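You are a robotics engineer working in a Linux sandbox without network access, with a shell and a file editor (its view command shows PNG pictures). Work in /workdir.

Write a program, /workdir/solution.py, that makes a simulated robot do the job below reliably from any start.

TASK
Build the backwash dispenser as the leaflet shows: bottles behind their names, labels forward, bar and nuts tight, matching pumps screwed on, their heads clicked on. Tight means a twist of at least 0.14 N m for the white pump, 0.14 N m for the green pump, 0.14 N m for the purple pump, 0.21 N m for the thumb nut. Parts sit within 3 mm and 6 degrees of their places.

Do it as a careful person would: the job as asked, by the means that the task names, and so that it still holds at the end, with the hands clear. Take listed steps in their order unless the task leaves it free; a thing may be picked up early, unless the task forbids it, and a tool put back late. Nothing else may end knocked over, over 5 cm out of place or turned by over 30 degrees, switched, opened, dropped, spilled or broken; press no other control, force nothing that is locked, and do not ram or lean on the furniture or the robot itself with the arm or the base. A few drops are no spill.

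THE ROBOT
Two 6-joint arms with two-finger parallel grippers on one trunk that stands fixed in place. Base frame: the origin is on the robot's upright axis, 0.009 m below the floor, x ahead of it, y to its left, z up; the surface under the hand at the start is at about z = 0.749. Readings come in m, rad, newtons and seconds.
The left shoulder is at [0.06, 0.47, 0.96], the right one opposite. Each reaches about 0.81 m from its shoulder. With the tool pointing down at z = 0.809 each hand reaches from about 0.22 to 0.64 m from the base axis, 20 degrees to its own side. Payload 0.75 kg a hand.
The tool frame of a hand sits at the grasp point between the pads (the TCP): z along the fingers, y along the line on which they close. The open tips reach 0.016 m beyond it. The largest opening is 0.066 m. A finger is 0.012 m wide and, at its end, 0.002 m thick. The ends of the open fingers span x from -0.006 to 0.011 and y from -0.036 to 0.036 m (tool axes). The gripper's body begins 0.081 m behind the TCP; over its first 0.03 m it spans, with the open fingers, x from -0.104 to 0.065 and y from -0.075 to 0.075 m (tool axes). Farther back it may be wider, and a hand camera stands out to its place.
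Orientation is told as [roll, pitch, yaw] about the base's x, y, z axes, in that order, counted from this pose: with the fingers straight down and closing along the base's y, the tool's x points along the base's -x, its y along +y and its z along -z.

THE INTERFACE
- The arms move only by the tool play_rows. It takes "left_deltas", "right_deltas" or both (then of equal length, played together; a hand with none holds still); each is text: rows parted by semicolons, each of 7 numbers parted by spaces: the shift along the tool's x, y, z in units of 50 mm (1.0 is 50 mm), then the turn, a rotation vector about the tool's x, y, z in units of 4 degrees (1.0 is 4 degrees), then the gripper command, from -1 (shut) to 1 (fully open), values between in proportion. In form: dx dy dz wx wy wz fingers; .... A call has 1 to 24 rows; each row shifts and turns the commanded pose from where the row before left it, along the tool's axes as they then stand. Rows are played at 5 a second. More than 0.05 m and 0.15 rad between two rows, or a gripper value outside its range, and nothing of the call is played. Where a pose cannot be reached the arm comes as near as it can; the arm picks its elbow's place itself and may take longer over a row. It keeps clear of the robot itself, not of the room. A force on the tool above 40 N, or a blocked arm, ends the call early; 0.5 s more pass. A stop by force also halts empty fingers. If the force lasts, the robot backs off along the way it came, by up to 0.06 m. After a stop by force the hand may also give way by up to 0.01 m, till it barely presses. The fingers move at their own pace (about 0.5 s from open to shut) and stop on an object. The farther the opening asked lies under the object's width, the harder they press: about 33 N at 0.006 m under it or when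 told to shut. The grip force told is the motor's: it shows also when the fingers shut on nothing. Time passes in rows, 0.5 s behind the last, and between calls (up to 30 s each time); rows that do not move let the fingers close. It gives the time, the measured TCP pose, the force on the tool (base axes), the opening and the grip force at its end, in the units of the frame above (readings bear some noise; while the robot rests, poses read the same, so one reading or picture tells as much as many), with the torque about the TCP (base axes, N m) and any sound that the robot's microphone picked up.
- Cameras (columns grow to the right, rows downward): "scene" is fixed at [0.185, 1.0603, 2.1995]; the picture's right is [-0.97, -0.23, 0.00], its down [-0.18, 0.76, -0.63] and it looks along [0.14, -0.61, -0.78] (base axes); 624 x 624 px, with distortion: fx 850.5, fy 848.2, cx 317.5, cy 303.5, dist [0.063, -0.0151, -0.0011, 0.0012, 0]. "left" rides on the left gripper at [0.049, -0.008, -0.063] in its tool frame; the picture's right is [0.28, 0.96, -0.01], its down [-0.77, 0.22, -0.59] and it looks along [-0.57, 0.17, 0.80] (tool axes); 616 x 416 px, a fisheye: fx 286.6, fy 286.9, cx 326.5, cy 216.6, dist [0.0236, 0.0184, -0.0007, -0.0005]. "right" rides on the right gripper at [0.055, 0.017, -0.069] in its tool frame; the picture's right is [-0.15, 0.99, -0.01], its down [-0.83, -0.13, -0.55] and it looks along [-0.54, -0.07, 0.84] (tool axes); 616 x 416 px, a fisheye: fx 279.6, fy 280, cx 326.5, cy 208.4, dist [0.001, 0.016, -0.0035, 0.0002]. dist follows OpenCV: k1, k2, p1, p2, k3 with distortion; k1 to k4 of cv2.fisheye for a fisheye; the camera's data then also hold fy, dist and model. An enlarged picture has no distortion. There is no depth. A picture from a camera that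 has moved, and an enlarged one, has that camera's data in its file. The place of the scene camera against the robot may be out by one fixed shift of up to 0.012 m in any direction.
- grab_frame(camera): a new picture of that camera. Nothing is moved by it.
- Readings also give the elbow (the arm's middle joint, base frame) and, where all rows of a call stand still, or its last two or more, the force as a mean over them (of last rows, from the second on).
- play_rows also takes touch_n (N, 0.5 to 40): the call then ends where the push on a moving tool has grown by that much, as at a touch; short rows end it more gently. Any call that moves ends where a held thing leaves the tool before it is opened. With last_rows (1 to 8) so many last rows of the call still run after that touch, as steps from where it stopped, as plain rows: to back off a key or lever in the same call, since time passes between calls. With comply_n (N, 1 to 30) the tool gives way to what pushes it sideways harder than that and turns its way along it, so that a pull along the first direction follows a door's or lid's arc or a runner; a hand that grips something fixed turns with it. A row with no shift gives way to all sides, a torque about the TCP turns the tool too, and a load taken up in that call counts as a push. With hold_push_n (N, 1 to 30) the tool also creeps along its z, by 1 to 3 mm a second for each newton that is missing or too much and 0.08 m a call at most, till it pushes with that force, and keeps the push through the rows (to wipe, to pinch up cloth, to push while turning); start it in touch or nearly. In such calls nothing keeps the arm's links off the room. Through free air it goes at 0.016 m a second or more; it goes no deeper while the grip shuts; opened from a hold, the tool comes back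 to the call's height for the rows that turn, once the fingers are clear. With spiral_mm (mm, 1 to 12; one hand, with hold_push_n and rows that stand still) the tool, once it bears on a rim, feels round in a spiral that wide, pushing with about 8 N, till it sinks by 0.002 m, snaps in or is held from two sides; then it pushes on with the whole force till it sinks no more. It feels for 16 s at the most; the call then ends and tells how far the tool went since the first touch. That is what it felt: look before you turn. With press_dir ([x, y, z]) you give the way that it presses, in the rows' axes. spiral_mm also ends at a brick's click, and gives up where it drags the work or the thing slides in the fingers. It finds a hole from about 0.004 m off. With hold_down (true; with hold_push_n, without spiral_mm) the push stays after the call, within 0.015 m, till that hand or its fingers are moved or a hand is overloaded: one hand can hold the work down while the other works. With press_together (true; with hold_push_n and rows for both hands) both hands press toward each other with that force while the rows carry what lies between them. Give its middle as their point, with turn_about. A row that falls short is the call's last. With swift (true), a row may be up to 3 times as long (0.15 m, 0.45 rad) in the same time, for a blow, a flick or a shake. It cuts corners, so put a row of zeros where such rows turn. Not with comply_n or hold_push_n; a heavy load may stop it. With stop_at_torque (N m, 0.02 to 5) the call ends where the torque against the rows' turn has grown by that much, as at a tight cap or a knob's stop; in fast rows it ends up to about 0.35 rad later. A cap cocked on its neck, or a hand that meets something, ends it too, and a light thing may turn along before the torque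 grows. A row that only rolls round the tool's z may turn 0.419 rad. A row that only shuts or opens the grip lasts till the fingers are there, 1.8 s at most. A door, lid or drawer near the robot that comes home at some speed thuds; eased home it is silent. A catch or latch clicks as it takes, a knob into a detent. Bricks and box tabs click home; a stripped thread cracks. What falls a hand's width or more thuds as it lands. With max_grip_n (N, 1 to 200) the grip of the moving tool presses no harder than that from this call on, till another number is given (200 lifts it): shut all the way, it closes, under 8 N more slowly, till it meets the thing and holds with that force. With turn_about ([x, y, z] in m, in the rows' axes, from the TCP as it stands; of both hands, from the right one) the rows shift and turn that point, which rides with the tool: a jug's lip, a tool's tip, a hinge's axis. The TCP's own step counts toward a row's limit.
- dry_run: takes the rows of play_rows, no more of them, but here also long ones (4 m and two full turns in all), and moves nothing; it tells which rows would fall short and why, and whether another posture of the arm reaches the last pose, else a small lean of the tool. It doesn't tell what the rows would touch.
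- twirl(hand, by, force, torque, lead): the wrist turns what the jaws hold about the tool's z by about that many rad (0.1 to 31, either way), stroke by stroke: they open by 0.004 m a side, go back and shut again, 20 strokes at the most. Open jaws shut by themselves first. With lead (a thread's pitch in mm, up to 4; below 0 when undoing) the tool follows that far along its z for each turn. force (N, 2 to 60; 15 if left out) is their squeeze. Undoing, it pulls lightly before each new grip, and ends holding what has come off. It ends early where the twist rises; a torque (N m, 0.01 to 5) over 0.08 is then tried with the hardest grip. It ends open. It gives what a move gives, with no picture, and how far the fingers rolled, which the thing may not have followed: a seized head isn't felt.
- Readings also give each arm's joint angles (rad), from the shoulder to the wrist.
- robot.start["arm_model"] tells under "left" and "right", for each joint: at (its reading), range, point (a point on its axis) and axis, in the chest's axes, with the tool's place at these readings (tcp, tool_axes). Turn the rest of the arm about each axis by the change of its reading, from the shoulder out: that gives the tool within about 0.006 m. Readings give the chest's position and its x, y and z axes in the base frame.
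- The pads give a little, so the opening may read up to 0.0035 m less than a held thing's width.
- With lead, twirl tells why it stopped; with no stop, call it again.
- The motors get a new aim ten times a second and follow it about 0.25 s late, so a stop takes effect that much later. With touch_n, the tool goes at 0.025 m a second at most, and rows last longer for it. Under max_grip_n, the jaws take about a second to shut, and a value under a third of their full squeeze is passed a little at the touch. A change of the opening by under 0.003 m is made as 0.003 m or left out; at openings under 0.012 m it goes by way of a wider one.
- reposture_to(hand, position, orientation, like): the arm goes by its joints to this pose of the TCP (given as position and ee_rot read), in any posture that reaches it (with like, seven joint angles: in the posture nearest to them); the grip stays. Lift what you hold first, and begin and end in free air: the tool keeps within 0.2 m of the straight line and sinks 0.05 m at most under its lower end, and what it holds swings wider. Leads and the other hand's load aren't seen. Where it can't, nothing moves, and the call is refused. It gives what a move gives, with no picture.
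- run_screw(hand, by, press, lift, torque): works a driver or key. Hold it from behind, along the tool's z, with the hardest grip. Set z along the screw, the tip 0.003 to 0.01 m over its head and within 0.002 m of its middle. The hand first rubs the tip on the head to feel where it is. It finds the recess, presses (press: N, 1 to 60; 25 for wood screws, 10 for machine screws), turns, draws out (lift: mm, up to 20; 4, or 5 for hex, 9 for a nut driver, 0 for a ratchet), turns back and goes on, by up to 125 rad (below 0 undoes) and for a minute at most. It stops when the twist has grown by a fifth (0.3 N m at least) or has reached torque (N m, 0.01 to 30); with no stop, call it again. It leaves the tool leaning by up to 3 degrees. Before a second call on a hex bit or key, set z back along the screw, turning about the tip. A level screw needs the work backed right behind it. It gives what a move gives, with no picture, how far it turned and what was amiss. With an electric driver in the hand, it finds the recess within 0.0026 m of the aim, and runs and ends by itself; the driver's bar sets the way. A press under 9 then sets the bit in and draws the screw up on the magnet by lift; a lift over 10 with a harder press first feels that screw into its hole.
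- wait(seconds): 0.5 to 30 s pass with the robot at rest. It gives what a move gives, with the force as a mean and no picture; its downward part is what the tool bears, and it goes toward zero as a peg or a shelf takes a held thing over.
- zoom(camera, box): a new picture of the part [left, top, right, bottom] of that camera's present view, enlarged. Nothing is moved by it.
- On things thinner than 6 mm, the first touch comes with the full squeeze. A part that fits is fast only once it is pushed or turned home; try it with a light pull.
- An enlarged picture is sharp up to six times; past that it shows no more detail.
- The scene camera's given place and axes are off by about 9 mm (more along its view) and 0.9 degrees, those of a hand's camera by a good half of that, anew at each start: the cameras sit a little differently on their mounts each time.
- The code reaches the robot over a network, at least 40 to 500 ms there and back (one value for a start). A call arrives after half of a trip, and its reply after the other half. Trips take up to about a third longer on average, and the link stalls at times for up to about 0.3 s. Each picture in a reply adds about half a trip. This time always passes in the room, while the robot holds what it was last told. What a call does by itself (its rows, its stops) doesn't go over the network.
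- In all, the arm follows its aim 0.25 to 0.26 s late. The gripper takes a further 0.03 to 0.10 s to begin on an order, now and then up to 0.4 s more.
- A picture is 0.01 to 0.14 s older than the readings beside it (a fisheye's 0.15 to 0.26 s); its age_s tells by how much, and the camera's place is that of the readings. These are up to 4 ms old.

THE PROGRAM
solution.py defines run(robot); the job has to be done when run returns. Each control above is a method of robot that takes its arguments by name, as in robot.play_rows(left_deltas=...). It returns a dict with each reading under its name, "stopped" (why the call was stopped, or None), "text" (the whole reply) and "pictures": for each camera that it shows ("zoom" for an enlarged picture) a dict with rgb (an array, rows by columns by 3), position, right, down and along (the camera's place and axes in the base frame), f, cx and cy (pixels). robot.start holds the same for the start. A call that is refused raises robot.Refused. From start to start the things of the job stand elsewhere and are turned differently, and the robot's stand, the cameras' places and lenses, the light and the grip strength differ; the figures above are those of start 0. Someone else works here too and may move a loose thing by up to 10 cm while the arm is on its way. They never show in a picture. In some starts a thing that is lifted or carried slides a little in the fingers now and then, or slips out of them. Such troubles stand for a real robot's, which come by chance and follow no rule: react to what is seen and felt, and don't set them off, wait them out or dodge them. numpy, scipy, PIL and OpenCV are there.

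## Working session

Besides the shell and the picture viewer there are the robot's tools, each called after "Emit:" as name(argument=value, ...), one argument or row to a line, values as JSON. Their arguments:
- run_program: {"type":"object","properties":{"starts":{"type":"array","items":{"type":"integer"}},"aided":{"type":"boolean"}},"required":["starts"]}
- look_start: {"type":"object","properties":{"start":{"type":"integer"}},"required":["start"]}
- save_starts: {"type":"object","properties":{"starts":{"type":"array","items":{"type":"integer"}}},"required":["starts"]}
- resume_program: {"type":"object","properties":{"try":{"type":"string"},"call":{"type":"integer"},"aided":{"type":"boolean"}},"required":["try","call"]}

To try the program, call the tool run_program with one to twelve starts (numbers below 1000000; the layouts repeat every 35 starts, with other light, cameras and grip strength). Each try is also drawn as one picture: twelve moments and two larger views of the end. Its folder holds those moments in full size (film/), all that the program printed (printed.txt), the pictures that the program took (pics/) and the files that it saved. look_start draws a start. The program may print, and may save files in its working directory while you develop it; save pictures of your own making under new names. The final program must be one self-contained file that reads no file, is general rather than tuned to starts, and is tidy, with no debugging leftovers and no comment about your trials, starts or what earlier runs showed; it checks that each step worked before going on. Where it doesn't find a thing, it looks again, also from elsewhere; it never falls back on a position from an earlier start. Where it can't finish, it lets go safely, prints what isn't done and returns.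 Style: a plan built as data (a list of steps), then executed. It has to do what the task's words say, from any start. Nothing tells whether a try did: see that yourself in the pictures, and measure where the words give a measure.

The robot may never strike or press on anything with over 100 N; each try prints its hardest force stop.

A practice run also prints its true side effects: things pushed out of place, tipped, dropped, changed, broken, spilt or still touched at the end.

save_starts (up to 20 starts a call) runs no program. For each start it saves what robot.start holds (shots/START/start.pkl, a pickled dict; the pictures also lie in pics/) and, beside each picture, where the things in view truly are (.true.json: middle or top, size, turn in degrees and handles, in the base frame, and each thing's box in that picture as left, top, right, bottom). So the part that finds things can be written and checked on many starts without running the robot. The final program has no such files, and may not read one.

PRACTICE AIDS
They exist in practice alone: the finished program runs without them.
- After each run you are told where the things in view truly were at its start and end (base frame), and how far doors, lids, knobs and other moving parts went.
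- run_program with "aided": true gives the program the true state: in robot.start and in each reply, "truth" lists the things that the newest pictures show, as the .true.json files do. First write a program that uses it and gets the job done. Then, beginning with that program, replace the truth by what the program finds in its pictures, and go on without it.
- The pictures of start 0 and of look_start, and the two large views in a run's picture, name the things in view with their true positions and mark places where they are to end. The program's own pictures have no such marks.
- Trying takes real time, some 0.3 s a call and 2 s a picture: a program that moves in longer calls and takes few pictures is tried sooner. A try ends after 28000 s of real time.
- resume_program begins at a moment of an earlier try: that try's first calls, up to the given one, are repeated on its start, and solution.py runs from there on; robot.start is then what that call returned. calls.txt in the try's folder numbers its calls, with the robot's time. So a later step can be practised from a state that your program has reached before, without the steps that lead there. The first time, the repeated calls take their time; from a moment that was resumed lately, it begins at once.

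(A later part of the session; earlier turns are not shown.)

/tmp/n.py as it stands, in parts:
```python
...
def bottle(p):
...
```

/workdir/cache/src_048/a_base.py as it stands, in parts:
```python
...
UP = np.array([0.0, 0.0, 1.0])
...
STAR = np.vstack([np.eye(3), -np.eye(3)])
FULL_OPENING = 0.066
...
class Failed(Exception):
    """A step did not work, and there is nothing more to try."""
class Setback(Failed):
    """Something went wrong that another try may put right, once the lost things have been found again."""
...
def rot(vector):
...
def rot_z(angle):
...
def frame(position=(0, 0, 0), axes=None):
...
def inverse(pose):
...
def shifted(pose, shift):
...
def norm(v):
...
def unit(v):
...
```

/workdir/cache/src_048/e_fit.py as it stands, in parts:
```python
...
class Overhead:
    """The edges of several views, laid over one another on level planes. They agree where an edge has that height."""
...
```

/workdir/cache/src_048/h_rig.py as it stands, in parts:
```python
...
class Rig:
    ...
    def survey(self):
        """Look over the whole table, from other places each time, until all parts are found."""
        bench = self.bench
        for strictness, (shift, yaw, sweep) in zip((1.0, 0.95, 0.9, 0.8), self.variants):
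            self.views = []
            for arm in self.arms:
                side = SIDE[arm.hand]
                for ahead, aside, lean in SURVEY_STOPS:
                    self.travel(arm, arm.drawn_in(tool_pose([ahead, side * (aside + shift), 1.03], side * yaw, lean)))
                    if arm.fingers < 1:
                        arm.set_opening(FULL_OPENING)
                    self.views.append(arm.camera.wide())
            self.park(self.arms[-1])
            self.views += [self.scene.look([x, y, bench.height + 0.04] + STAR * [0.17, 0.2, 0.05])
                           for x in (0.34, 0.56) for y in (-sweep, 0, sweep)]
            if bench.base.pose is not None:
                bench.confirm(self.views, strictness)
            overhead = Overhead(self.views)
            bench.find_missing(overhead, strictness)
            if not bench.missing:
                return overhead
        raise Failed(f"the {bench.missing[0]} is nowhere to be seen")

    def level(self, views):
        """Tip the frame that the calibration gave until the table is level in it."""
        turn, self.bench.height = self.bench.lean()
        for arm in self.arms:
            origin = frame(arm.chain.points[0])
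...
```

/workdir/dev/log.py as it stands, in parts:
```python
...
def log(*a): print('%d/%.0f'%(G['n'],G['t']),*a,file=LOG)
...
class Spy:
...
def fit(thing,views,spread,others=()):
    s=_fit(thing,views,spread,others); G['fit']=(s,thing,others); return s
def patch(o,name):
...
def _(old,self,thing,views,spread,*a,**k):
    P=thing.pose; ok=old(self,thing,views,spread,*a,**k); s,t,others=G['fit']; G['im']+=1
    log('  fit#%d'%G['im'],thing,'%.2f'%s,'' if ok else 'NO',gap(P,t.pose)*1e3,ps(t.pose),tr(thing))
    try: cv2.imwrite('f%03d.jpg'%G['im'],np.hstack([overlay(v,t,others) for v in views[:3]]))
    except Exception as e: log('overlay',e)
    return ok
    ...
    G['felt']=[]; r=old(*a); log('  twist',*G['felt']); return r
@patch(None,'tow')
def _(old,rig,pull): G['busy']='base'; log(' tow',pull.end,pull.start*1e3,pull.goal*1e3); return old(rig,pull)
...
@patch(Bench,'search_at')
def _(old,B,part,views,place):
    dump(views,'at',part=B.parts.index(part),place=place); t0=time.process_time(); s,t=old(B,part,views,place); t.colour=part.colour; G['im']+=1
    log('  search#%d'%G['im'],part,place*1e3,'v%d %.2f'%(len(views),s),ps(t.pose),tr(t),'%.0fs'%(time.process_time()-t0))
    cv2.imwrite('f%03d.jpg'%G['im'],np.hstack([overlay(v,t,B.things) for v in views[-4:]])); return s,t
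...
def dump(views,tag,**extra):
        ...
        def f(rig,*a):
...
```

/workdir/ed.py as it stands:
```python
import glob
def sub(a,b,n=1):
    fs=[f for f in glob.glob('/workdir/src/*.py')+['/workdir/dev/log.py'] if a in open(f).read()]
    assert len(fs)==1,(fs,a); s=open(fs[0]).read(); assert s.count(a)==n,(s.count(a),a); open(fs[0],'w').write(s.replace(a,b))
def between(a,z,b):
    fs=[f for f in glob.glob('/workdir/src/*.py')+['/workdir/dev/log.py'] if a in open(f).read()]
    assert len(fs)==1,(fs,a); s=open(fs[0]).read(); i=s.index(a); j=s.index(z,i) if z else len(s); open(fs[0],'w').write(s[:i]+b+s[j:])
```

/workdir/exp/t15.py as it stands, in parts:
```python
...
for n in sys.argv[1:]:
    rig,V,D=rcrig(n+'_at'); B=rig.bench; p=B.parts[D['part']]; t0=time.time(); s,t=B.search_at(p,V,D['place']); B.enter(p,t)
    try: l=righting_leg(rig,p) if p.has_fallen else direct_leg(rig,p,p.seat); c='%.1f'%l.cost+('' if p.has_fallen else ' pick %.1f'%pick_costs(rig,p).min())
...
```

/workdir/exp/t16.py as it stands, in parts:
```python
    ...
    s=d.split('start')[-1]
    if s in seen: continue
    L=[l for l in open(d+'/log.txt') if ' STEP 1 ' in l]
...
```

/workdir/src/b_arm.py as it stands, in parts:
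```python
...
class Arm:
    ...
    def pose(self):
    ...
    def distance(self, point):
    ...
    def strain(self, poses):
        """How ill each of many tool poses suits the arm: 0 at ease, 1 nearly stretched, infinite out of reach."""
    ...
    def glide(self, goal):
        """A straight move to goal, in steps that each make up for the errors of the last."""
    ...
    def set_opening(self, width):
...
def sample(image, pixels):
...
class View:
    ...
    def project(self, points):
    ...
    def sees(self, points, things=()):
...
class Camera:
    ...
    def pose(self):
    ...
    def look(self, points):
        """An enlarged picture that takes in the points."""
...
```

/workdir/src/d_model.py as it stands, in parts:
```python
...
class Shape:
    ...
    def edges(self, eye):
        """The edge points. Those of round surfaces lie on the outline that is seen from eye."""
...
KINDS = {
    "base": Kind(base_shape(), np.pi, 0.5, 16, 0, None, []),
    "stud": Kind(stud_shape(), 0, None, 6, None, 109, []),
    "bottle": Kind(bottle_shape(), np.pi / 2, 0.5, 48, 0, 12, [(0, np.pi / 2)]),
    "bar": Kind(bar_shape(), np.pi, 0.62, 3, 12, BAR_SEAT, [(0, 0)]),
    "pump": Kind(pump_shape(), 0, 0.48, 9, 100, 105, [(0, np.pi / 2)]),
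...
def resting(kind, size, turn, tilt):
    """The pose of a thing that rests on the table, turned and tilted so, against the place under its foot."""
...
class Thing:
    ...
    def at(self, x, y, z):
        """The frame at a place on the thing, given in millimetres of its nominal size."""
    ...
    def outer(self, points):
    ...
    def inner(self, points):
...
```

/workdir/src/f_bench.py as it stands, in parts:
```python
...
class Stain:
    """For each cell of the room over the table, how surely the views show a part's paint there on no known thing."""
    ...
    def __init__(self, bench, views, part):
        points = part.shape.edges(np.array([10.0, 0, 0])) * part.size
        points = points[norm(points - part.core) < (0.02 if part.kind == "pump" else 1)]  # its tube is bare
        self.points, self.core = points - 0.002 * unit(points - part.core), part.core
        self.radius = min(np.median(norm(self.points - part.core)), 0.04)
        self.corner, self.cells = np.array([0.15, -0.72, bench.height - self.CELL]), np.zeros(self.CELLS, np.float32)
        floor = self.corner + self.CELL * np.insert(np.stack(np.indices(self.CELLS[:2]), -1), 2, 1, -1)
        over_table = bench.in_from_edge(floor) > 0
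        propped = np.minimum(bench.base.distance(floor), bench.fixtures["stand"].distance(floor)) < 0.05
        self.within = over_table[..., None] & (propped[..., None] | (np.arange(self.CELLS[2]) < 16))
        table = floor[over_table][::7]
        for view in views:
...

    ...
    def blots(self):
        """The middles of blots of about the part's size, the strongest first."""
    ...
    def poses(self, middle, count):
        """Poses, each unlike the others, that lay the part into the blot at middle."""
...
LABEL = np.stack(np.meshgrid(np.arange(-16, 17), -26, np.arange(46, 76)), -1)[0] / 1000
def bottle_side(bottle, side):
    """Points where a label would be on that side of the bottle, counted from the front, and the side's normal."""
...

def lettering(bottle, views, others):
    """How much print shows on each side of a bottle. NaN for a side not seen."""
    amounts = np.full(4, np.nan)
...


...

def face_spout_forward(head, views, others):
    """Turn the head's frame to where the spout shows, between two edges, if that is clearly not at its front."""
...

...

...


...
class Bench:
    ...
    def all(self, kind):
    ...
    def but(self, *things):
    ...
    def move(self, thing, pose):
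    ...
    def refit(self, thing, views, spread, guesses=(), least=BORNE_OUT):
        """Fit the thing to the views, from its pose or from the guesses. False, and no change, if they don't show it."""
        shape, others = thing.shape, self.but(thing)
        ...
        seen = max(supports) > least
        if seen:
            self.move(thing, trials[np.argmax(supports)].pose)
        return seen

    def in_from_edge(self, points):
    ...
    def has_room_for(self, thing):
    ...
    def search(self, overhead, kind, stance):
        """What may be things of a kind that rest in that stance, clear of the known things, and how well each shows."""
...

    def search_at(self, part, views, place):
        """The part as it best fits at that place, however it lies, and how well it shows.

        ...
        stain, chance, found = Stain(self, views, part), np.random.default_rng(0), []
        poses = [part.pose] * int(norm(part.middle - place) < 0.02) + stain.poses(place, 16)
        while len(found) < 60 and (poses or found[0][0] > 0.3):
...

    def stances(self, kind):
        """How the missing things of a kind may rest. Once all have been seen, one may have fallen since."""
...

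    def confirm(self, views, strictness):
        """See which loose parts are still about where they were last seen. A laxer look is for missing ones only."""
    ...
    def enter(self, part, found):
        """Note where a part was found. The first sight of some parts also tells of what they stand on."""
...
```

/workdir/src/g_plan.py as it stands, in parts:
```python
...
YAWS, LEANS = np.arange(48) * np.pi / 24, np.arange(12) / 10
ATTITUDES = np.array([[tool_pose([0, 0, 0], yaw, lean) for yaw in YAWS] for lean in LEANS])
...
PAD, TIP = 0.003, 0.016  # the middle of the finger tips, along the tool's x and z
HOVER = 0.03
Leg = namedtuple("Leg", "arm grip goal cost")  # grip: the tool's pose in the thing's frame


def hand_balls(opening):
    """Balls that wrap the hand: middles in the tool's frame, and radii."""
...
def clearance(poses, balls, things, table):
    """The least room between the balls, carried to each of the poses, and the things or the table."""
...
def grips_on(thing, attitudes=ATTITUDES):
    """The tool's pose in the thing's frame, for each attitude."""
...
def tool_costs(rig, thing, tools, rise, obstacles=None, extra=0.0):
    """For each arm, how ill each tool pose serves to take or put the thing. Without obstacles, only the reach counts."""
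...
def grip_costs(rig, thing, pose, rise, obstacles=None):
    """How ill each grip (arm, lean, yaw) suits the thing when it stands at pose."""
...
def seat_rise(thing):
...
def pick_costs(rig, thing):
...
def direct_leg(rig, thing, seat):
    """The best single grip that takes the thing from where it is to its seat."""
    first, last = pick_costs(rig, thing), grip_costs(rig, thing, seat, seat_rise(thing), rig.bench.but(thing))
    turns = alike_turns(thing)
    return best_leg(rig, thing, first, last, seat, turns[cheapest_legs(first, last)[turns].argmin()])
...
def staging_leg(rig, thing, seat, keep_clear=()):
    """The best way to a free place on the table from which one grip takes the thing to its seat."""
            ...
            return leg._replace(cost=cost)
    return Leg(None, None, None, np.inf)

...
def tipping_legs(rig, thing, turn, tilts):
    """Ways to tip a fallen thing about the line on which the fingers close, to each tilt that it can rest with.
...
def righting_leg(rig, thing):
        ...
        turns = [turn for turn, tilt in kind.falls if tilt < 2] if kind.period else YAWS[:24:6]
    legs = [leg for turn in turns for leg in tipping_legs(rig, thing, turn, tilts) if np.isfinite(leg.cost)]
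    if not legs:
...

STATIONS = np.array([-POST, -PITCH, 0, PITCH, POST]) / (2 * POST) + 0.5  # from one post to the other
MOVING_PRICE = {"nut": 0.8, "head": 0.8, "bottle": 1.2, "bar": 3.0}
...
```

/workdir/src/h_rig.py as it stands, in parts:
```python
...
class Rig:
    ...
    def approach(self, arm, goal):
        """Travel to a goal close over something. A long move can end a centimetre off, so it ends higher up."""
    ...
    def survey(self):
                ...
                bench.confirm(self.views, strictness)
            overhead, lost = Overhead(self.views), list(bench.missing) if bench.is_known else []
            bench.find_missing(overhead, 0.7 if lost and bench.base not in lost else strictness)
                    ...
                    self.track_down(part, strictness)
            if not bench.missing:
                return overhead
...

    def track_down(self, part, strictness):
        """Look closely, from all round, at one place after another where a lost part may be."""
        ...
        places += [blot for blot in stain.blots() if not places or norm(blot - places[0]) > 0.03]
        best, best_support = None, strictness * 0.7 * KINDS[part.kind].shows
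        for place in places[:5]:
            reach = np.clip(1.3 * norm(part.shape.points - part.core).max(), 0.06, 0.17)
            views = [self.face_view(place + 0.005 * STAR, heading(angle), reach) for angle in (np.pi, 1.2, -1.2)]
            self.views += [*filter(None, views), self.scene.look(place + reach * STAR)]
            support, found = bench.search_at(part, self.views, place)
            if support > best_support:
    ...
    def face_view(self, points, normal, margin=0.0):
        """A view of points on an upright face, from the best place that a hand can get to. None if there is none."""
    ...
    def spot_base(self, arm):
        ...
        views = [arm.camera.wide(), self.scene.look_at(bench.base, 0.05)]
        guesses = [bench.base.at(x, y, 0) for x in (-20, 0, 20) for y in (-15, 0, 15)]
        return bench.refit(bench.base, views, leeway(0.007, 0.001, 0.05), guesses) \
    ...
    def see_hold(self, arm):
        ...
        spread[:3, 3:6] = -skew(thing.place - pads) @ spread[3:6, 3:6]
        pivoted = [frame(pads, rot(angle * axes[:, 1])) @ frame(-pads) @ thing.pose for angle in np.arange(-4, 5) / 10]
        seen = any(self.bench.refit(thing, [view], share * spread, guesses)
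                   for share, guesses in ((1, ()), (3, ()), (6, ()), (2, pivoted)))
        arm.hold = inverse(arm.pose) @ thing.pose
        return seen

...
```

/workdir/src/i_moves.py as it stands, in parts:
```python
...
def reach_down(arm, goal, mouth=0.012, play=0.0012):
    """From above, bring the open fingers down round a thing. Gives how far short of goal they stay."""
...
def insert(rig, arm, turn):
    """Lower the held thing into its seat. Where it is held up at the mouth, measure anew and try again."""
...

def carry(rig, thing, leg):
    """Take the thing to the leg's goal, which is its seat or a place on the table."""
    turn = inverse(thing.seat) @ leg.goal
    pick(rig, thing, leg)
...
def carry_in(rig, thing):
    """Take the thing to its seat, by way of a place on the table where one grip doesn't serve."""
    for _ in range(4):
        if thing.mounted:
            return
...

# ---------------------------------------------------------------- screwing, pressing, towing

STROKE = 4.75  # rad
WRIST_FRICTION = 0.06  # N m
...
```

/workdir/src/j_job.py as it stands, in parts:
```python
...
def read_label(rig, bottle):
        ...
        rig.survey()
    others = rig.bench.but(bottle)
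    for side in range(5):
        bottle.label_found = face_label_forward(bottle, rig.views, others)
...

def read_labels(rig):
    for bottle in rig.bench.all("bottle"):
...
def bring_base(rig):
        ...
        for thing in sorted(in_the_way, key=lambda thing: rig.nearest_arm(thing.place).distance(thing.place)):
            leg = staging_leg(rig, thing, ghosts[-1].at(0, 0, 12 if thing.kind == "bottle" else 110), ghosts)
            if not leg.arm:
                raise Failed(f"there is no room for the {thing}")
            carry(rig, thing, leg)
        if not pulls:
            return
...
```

View /tmp/m.jpg

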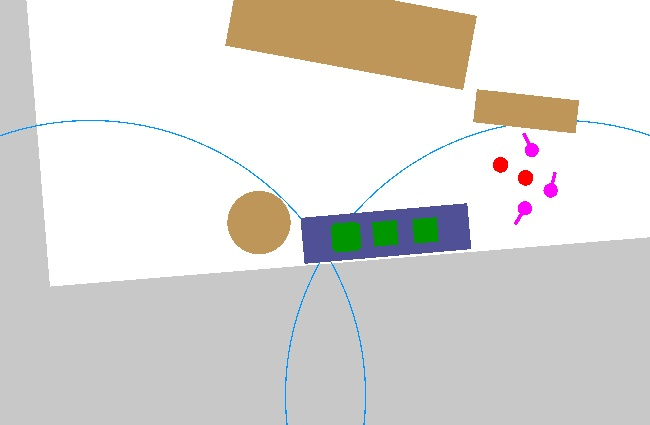

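```bash
cd /workdir && sed -e 's/    if s in seen: continue/    if s not in ("32","94"): continue/' -e 's/^np.save.*/cv2.imwrite("\/tmp\/m.jpg",np.hstack(R[:6]))/' -e 's/if not np.isnan(a): R.append.*/if a>.016 and side!=true: sh=Shape().add(P[::29]*1e3,UP); R.append(overlay(v,[Thing("x",np.eye(4),1,sh)],b,220)); print(s,b,a)/' exp/t16.py > /tmp/a.py; python3 /tmp/a.py
```

```text
94 white bottle 0.04389834403991699
94 green bottle 0.03966914489865303
94 green bottle 0.037062596529722214
32 green bottle 0.030202625319361687
```

View /tmp/m.jpg

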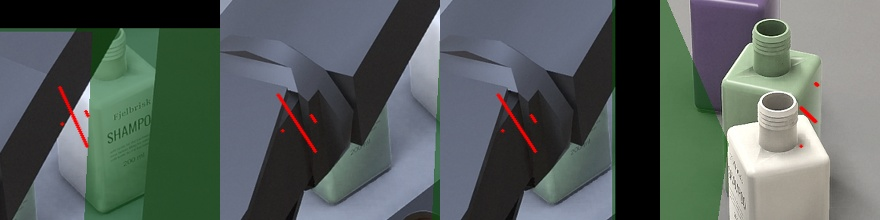

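```bash
cd /workdir && rm -rf cache/src_050 && cp -r src cache/src_050 && cat > /tmp/e.py <<'E'
from ed import *
between('def lettering(','def face_spout_forward','''def lettering(bottle, side, views, others):
    """From -1 (blank) to 1 (printed), what the views show of a side of a bottle. Coarse or grazing ones count less."""
    points, normal = bottle_side(bottle, side)
    total, weight = 0.0, 0.0
    for view in views:
        way, seen = view.eye - points.mean(0), view.sees(points, others)
        detail = view.f * (way @ normal) / (way @ way)
        trust = np.clip((detail - 200) / 250, 0, 1) * np.clip((unit(way) @ normal - 0.1) / 0.25, 0, 1)
        if trust and seen.mean() > 0.7:
            patch = sample(view.log, view.project(points)).mean(-1).reshape(LABEL.shape[:2])
            fine = np.percentile(np.abs(patch - cv2.GaussianBlur(patch, (0, 0), 2.5)).ravel()[seen], 65)
            total, weight = total + trust * np.clip((fine - 0.015) / 0.007, -1, 1), weight + trust
    return total / max(weight, 1)


''')
between('''    others = rig.bench.but(bottle)
    for side in range(5):''','def read_labels','''    unvisited = {0, 1, 2, 3}
    while True:
        prints = [lettering(bottle, side, rig.views, rig.bench.but(bottle)) for side in range(4)]
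        lead = np.diff(np.sort(prints))[-1]
        if lead > 0.85 or not unvisited:
            break
        side = max(unvisited, key=lambda side: prints[side])
        unvisited.remove(side)
        rig.views += filter(None, [rig.face_view(*bottle_side(bottle, side))])
    if lead < 0.3:
        raise Setback(f"the label of the {bottle} doesn't show", bottle)
    bottle.pose, bottle.label_found = bottle.pose @ frame(axes=rot_z(np.argmax(prints) * np.pi / 2)), True


''')
# survey
between('''            overhead, lost = Overhead(self.views)''','''            if not bench.missing:''','''            overhead = Overhead(self.views)
            bench.find_standing(overhead, ["base"], strictness)
            if bench.base in bench.missing:
                continue
            if bench.is_known:
                for part in list(bench.missing):
                    self.track_down(part, overhead, strictness)
            else:
                bench.find_standing(overhead, KINDS, strictness)
''')
between('    def track_down(self','''        best, best_support =''','''    def track_down(self, part, overhead, strictness):
        """Look closely, from all round, at one place after another where a lost part may be."""
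        bench = self.bench
        hints = bench.hints_at(part, overhead)
        places = [hint.middle for hint in hints[:3]] + Stain(bench, overhead.views, part).blots()[:4]
        places = [place for k, place in enumerate(places) if all(norm(place - other) > 0.02 for other in places[:k])]
''')
sub('for place in places[:5]:','for place in places:')
sub('''            self.views += [*filter(None, views), self.scene.look(place + reach * STAR)]
            support, found = bench.search_at(part, self.views, place)''','''            self.views = [*self.views, *filter(None, views), self.scene.look(place + reach * STAR)]
            support, found = bench.search_at(part, self.views, place, hints)''')
sub('def search_at(self, part, views, place):','def search_at(self, part, views, place, hints):')
sub('''        poses = [part.pose] * int(norm(part.middle - place) < 0.02) + stain.poses(place, 16)''','''        poses = [hint.pose for hint in (*hints, part) if norm(hint.middle - place) < 0.02] + stain.poses(place, 16)''')
sub('def _(old,B,part,views,place):','def _(old,B,part,views,place,hints):')
sub('s,t=old(B,part,views,place);','s,t=old(B,part,views,place,hints);')
between('    def stances(self, kind):','    def confirm(self','''    def waiting(self, kind):
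        return frame(UP * KINDS[kind].waits_at * self.size / 1000)

    def find_standing(self, overhead, kinds, strictness):
        """Find missing parts that stand as they were laid out. Where several kinds would fit in one place, the best seen wins."""
        sightings = [sighting for kind in kinds if any(part.kind == kind for part in self.missing)
                     for sighting in self.search(overhead, kind, self.waiting(kind))]
        for support, found in sorted(sightings, key=lambda sighting: -sighting[0]):
            wanted = [part for part in self.missing if (part.kind, part.colour) == (found.kind, found.colour)]
            if wanted and support > strictness * KINDS[found.kind].shows and self.has_room_for(found):
                self.enter(wanted[0], found)

    def hints_at(self, part, overhead):
        """What on the table looks somewhat like the part, standing or lying, the likeliest first."""
        kind = KINDS[part.kind]
        stances = [self.waiting(part.kind)] + [resting(part.kind, self.size, *fall) for fall in kind.falls]
        sightings = [sighting for stance in stances for sighting in self.search(overhead, part.kind, stance)]
        return [found for support, found in sorted(sightings, key=lambda sighting: -sighting[0])
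                if support > 0.75 * kind.shows and found.colour == part.colour]

''')
sub('over_table = bench.in_from_edge(floor) > 0','over_table = bench.in_from_edge(floor) > 0.012')
# hold
between('''        pivoted = [frame(pads''','''        arm.hold = inverse(arm.pose) @ thing.pose
        return seen''','''        guesses = [thing.pose] + [shifted(thing.pose, -UP * drop) for drop in (0.004, 0.008, 0.012)]
        for axis in (axes[:, 1], thing.pose[:3, 2])[:1 + (thing.kind in ("bottle", "head"))]:
            guesses += [frame(pads, rot(angle * axis)) @ frame(-pads) @ thing.pose
                        for angle in (-0.4, -0.3, -0.2, -0.1, 0.1, 0.2, 0.3, 0.4)]
        seen = any(self.bench.refit(thing, [view], share * spread, guesses, least=0.5) for share in (1, 4))
''')
sub('''        """Fit the thing to the views, from its pose or from the guesses. False, and no change, if they don't show it."""''','''        """Fit the thing to the views, from its pose or from the guesses, of which the first is the likeliest.

        False, and no change, if the views don't show it.
        """''')
sub('''        if seen:
            self.move(thing, trials''','''        if seen:
            supports[0] += 0.015
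            self.move(thing, trials''')
sub('for x in (-20, 0, 20) for y in (-15, 0, 15)]','for x in (0, -20, 20) for y in (0, -15, 15)]')
sub('''    first, last = pick_costs(rig, thing), grip_costs(rig, thing, seat, seat_rise(thing), rig.bench.but(thing))
    turns''','''    first = pick_costs(rig, thing)
    last = tool_costs(rig, thing, seat @ grips_on(thing), seat_rise(thing), rig.bench.but(thing))
    turns''')
between('''    legs = [leg for turn in turns for leg in tipping_legs''','STATIONS =','''    legs = [leg for turn in turns for leg in tipping_legs(rig, thing, turn, tilts)]
    return min(legs, key=lambda leg: leg.cost, default=NO_LEG)


def plan_sweep(rig, thing):
    """The arm, the tool's first pose and its shift that best push a thing to where there is more room and reach."""
    bench, balls, options = rig.bench, hand_balls(0), []
    body = thing.outer(thing.shape.edges(thing.inner(thing.place + 10 * UP))) - thing.middle
    others, ghost = bench.but(thing), np.insert(body + thing.middle, 3, 0.0, 1)
    for way in map(heading, YAWS[::2]):
        behind = 0.012 - np.min(body[np.abs(np.cross(way, body)[:, 2]) < 0.015] @ way)
        shifts = np.array([frame(0.05 * UP)] + [frame(length * way) for length in np.linspace(0, SWEEP, 5)])
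        room = clearance(shifts[1:] @ frame(0.003 * UP), ghost, others, 0)
        if room.min() < min(room[0] - 0.001, 0.005) or bench.in_from_edge(thing.middle + SWEEP * way) < 0.05:
            continue
        tools = shifts[:, None, None] @ frame(thing.middle - behind * way) @ ATTITUDES @ frame([-PAD, 0, 0.004 - TIP])
        free = (clearance(tools, balls, others, bench.height - 0.002).min(0) > 0.001) & (clearance(tools[1], balls, [thing], 0) > 0)
        for arm in rig.arms:
            costs = np.where(free, arm.strain(tools).max(0) + LEANS[:, None] ** 2, np.inf) - 30 * room[-1] \\
                + 40 * max(arm.distance(thing.middle + SWEEP * way), 0.45)
            options.append((costs.min(), arm, tools[1].reshape(-1, 4, 4)[costs.argmin()], SWEEP * way))
    cost, *plan = min(options, key=lambda option: option[0], default=[np.inf])
    if not np.isfinite(cost):
        raise Setback(f"the fingers can't get at the {thing}", thing)
    return plan


''')
sub('''# grip: the tool's pose in the thing's frame
''','''# grip: the tool's pose in the thing's frame
NO_LEG = Leg(None, None, None, np.inf)
''')
sub('return Leg(None, None, None, np.inf)','return NO_LEG')
sub('HOVER = 0.03\n','HOVER, SWEEP = 0.03, 0.08\n')
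sub('''def carry(rig, thing, leg):
    """Take the thing to the leg's goal, which is its seat or a place on the table."""
''','''def sweep(rig, thing):
    """Push the thing to a better place with the tips of the shut fingers."""
    arm, start, shift = plan_sweep(rig, thing)
    arm.set_opening(0)
    rig.approach(arm, shifted(start, 0.05 * UP))
    if reach_down(arm, start) < 0.004:
        for share in np.linspace(0, 1, 12):
            arm.glide(shifted(start, share * shift))
    arm.glide(shifted(arm.pose, 0.06 * UP - 0.1 * shift))
    arm.set_opening(FULL_OPENING)


def carry(rig, thing, leg):
    """Take the thing to the leg's goal, which is its seat or a place on the table."""
    if not np.isfinite(leg.cost):
        sweep(rig, thing)
        raise Setback(f"no grip got at the {thing} where it was", thing)
''')
between('''    for _ in range(4):
        if thing.mounted:''','''

# ---------------------------------------------------------------- screwing''','''    for count in range(5):
        if thing.mounted:
            return
        leg = direct_leg(rig, thing, thing.seat)
        if leg.cost > 2 and thing.kind != "pump":
            detour = staging_leg(rig, thing, thing.seat)
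            leg = detour if detour.cost + 1.5 + 2 * count < leg.cost else leg
        if thing.kind != "pump" or np.isfinite(leg.cost):
            carry(rig, thing, leg)
    raise Failed(f"no grip takes the {thing} to its seat")
''')
sub('''            leg = staging_leg(rig, thing, ghosts[-1].at(0, 0, 12 if thing.kind == "bottle" else 110), ghosts)
            if not leg.arm:
                raise Failed(f"there is no room for the {thing}")
            carry(rig, thing, leg)
''','''            carry(rig, thing, staging_leg(rig, thing, ghosts[-1].at(0, 0, 12 if thing.kind == "bottle" else 110), ghosts))
''')
sub('''    P=thing.pose; ok=old(self,thing,views,spread,*a,**k); s,t,others=G['fit']; G['im']+=1
    log('  fit#%d'%G['im'],thing,'%.2f'%s,''','''    P=thing.pose; G['fits']=F=[]; ok=old(self,thing,views,spread,*a,**k); j=int(np.argmax([f[0]+.015*(f is F[0]) for f in F])); s,t,others=F[j]; G['im']+=1; G['fits']=None
    log('  fit#%d'%G['im'],thing,'%.2f'%s+(' ALT%d(%.2f)'%(j,F[0][0]) if j else ''),''')
sub("G['fit']=(s,thing,others); return s","G.get('fits') is None or G['fits'].append((s,thing,others)); return s")
sub('''@patch(None,'tow')''','''@patch(None,'plan_sweep')
def _(old,rig,thing):
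    dump([],'sw',part=rig.bench.parts.index(thing)); r=old(rig,thing); G['busy']=str(thing); log(' SWEEP',thing,r[0].hand,r[1][:3,3]*1e3,r[2]*1e3); return r
@patch(None,'read_label')
def _(old,rig,b):
    n=len(rig.views); old(rig,b); log('  label',b,len(rig.views)-n,*['%.2f'%lettering(b,k,rig.views,rig.bench.but(b)) for k in range(4)])
@patch(None,'tow')''')
E
PYTHONPATH=. python3 /tmp/e.py; sed -i "s/    try: l=righting_leg(rig,p); out=.*/    try: l=righting_leg(rig,p); out='%s cost %.1f to tilt %.0f'%(l.arm.hand,l.cost,np.degrees(tilt_of(l.goal))) if np.isfinite(l.cost) else 'SWEEP %s'%(plan_sweep(rig,p)[2]*1e3)/" exp/t14.py; sed -i "s/D\['place'\])/D['place'],[])/" exp/t15.py; (python3 exp/t14.py 049 & python3 exp/t14.py 050; wait) | grep -v ' cost '
```

```text
050_1_366 white bottle [523  60  26] axis [0.4 0.9 0. ] r0.62 near robot 100 SWEEP [20.7 77.3  0. ] 5s
050_4_281 nut [ 626 -253   13] axis [ 0.9  0.4 -0. ] r0.61 near stand 26 NONE 11s
049_10_1749 purple head [249 -42  10] axis [-0.5  0.9  0.1] r0.47 near base 13 NONE 7s
050_6_1612 purple head [ 259 -354    9] axis [ 0. -0. -1.] r0.23 near white head 11 SWEEP [ 77.3 -20.7   0. ] 6s
050_13_340 white bottle [505  -4  23] axis [-0.9 -0.5 -0. ] r0.64 near rest 93 SWEEP [ 20.7 -77.3   0. ] 4s
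049_21_2312 purple pump [625 -67  14] axis [-0. -1.  0.] r0.69 near leaflet 19 SWEEP [-20.7  77.3   0. ] 8s
050_15_794 white bottle [568 344  28] axis [-1.   0.1  0. ] r0.52 near purple bottle 45 NONE 2s
050_16_661 nut [471 -90  12] axis [ 0.9 -0.3  0. ] r0.56 near base 18 NONE 12s
049_34_1073 white head [315  79 119] axis [-1.   0.1  0.1] r0.47 near nut 14 SWEEP [80.  0.  0.] 5s
```

```bash
cd /workdir && ls && wc -l src/*.py dev/*.py && cat build.sh && cat dev/slip.py
```

```text
__pycache__
build.sh
cache
dev
ed.py
exp
lg
mont.py
pics
runs
shots
slides.py
solution.py
src
start0
sumlog.py
tools_truth.py
v
   179 src/a_base.py
   398 src/b_arm.py
   141 src/c_calib.py
   239 src/d_model.py
   164 src/e_fit.py
   409 src/f_bench.py
   371 src/g_plan.py
   206 src/h_rig.py
   344 src/i_moves.py
   178 src/j_job.py
    77 dev/common.py
    26 dev/drop.py
    17 dev/e1.py
    11 dev/e2.py
    15 dev/e3.py
   190 dev/log.py
    16 dev/ring.py
    37 dev/slip.py
    27 dev/stir.py
    24 dev/survey.py
  3069 total
#!/bin/bash
# usage: build.sh [dev files...]
cd /workdir; cat src/[a-z]_*.py "$@" > solution.py; python3 -m py_compile solution.py && wc -l solution.py

RNG=np.random.default_rng(start_no()+1000); DROPPED=set(); G['p']=dict(bottle=.2,bar=.8,nut=.7,pump=.6,head=.7); G['quick']=1
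@patch(None,'pick')
def _(old,rig,thing,leg):
    G['fuse']=None
    if id(thing) not in DROPPED and not thing.has_fallen and RNG.random()<G['p'].get(thing.kind,0):
        G['fuse']=lift_of(thing)*.8+RNG.uniform(0,1)**2*(norm(thing.place-leg.goal[:3,3])+.15)
    DROPPED.add(id(thing)); return old(rig,thing,leg)
@patch(Arm,'play')
def _(old,self,steps,**k):
    if self.held and G.get('fuse') is not None:
        for i,s in enumerate(steps[:16]):
            G['fuse']-=norm(s[:3,3])
            if G['fuse']<0:
                rows=[self.row(s) for s in steps[:i]]; self.fingers=min(1,2*(self.width+.02)/.066-1); rows+=[self.row(s) for s in (steps[i:i+3]+[np.eye(4)]*5)[:5]]; self.fingers=-1
                self.read(self.robot.play_rows(**{self.hand+'_deltas':';'.join(rows)})); G['fuse']=None; log('DROP',self.held,self.pose[:3,3]*1e3); self.lead*=0
                self.read(self.robot.play_rows(**{self.hand+'_deltas':';'.join([self.row(np.eye(4))]*5)}))
                return old(self,[np.eye(4)]*3) and False
    return old(self,steps,**k)
@patch(None,'carry_out')
def _(old,rig,step):
    try: return old(rig,step)
    except (Failed,StopIteration,IndexError) as e:
        B=rig.bench; gone=[p for p in B.parts if p in B.missing or p.has_fallen]; log('GIVEUP',step.text,e,*gone)
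        rig.arms[0].robot.grab_frame(camera='scene')
        for p in gone: log('GIVEUP truth',tr(p))
        for a in rig.arms: withdraw(rig,a)
        if not gone or any(p.kind in('bottle','bar','base') for p in gone): raise Failed(str(e))
        print('GIVEUP',*gone)
        for p in gone:
            p.pose=frame([2,2,0]); p.mounted=True; p.skip=True
            if p.kind=='pump': B.one('head',p.colour).skip=True
        B.missing=[]
for _n in ('carry_in','screw_down','press_home','aim_spout'):
    @patch(None,_n)
    def _(old,rig,thing,*a,_n=_n):
        if not getattr(thing,'skip',0) and (_n=='carry_in' or not G['quick']): return old(rig,thing,*a)
```

```bash
cd /workdir && cat src/j_job.py
```

```text
# ---------------------------------------------------------------- the steps

def find_parts(rig):
    points, views = calibrate(rig.arms, rig.scene)
    rig.bench.find_leaflet(points)
    overhead = rig.survey()
    rig.level(views + rig.views)
    rig.bench.find_edges(overhead)
    rig.views = views + rig.views


def read_label(rig, bottle):
    """Find the bottle's labelled side, going round to look at sides that haven't shown yet."""
    if not rig.views:
        rig.survey()
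    unvisited = {0, 1, 2, 3}
    while True:
        prints = [lettering(bottle, side, rig.views, rig.bench.but(bottle)) for side in range(4)]
        lead = np.diff(np.sort(prints))[-1]
        if lead > 0.85 or not unvisited:
            break
        side = max(unvisited, key=lambda side: prints[side])
        unvisited.remove(side)
        rig.views += filter(None, [rig.face_view(*bottle_side(bottle, side))])
    if lead < 0.3:
        raise Setback(f"the label of the {bottle} doesn't show", bottle)
    bottle.pose, bottle.label_found = bottle.pose @ frame(axes=rot_z(np.argmax(prints) * np.pi / 2)), True


def read_labels(rig):
    for bottle in rig.bench.all("bottle"):
        if not bottle.label_found and not bottle.is_over_seat:
            read_label(rig, bottle)


def bring_base(rig):
    for _ in range(14):
        pulls, in_the_way, ghosts = plan_pulls(rig, rig.chance)
        for thing in sorted(in_the_way, key=lambda thing: rig.nearest_arm(thing.place).distance(thing.place)):
            carry(rig, thing, staging_leg(rig, thing, ghosts[-1].at(0, 0, 12 if thing.kind == "bottle" else 110), ghosts))
        if not pulls:
            return
        tow(rig, pulls[0])
    raise Failed("the base won't come within reach")


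def read_names(rig):
    """Find the side of the base that bears the names, and with them each bottle's pocket."""
    bench, base = rig.bench, rig.bench.base
    for side in sorted((-1, 1), key=lambda side: side * base.pose[0, 1]):
        view = rig.face_view(name_plates(base, side).reshape(-1, 3), side * base.pose[:3, 1])
        colours = view and colours_of_names(base, side, view, bench.things)
        if colours:
            break
    else:
        raise Setback("the names don't show", base)
    if side > 0:
        base.pose = base.pose @ frame(axes=rot_z(np.pi))
        for stud in bench.all("stud"):
            stud.along = -stud.along
    for slot, colour in zip((side, 0, -side), colours):
        bench.one("bottle", colour).along = slot * PITCH


def stand_bottle(rig, colour):
    carry_in(rig, rig.bench.one("bottle", colour))


def lay_bar(rig):
    carry_in(rig, rig.bench.one("bar"))


def fit_nut(rig, number):
    nut = rig.bench.all("nut")[number]
    carry_in(rig, nut)
    screw_down(rig, nut, 0.21)


def fit_pump(rig, colour):
    pump = rig.bench.one("pump", colour)
    carry_in(rig, pump)
    screw_down(rig, pump, 0.14)


def fit_head(rig, colour):
    head = rig.bench.one("head", colour)
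    head.host.pose = frame(head.host.place, rig.bench.base.pose[:3, :3])
    carry_in(rig, head)
    press_home(rig, head)
    aim_spout(rig, head)


def find_at_seat(rig, thing):
    """Look whether a lost thing sits in or on its seat."""
    arm, descent = rig.nearest_arm(thing.place), descent_of(thing)
    top = thing.seat[:3, 3] + UP * (descent.mouth + GRIPS[thing.kind].height * thing.size / 1000)
    arm.set_opening(FULL_OPENING)
    rig.travel(arm, arm.drawn_in(plumb_grip(arm, top + UP * 0.045, 0)))
    views, found = [arm.camera.look_at(Thing(thing.kind, thing.seat, thing.size), 0.03)], []
    for height in np.arange(0, descent.mouth + 0.005, 0.005):
        trial = Thing(thing.kind, frame(thing.seat[:3, 3] + UP * height, upright(thing.pose)[:3, :3]), thing.size)
        found.append((fit(trial, views, leeway(0.003, 0.002, 0.05, 0.05), rig.bench.things), trial))
    support, trial = max(found, key=lambda entry: entry[0])
    if support > 1.2 * BORNE_OUT:
        rig.bench.enter(thing, trial)
        thing.mounted = is_seated(rig, arm, thing, descent.loose + 0.003)


def recover(rig):
    """Empty the hands, find what is lost, and stand up what has fallen."""
    bench = rig.bench
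    for arm in rig.arms:
        if arm.held:
            set_down(rig, arm, arm.held.taken_from)
        elif arm.fingers == -1:
            let_go(arm)
    if not bench.is_known:
        return
    for thing in [thing for thing in bench.missing if thing.is_over_seat]:
        find_at_seat(rig, thing)
    if bench.missing:
        rig.survey()
    for thing in bench.parts:
        if thing.has_fallen:
            stand_up(rig, thing)
    read_labels(rig)


Step = namedtuple("Step", "text action arguments", defaults=[()])
PLAN = [
    Step("find the parts", find_parts),
    Step("find the bottles' labels", read_labels),
    Step("bring the base within reach", bring_base),
    Step("read the names on the base", read_names),
    *(Step(f"stand the {colour} bottle behind its name", stand_bottle, (colour,)) for colour in GREENNESS),
    Step("lay the locking bar on", lay_bar),
    *(Step(f"screw thumb nut {number + 1} tight", fit_nut, (number,)) for number in range(2)),
    *(Step(f"screw the {colour} pump tight", fit_pump, (colour,)) for colour in GREENNESS),
    *(Step(f"click the {colour} head on", fit_head, (colour,)) for colour in GREENNESS),
]


def carry_out(rig, step):
    """Do the step. After a setback, put things in order and try again."""
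    for attempt in range(8):
        try:
            if attempt:
                recover(rig)
            return step.action(rig, *step.arguments)
        except Setback as setback:
            print(f"While trying to {step.text}: {setback}.")
            rig.bench.lose(*setback.lost)
    raise Failed("too many tries went wrong")


def withdraw(rig, arm):
    """Put down what the hand holds, and take it out of the way."""
    if arm.held:
        with contextlib.suppress(Failed):
            set_down(rig, arm, arm.held.taken_from)
    with contextlib.suppress(Failed):
        if arm.fingers == -1:
            let_go(arm)
        rig.park(arm)


def run(robot):
    rig = Rig(robot)
    for number, step in enumerate(PLAN):
        try:
            carry_out(rig, step)
        except (Failed, robot.Refused) as trouble:
            print(f"Stopped: {trouble}. Not done: " + "; ".join(step.text for step in PLAN[number:]))
            break
    for arm in sorted(rig.arms, key=lambda arm: arm.fingers):
        withdraw(rig, arm)
```

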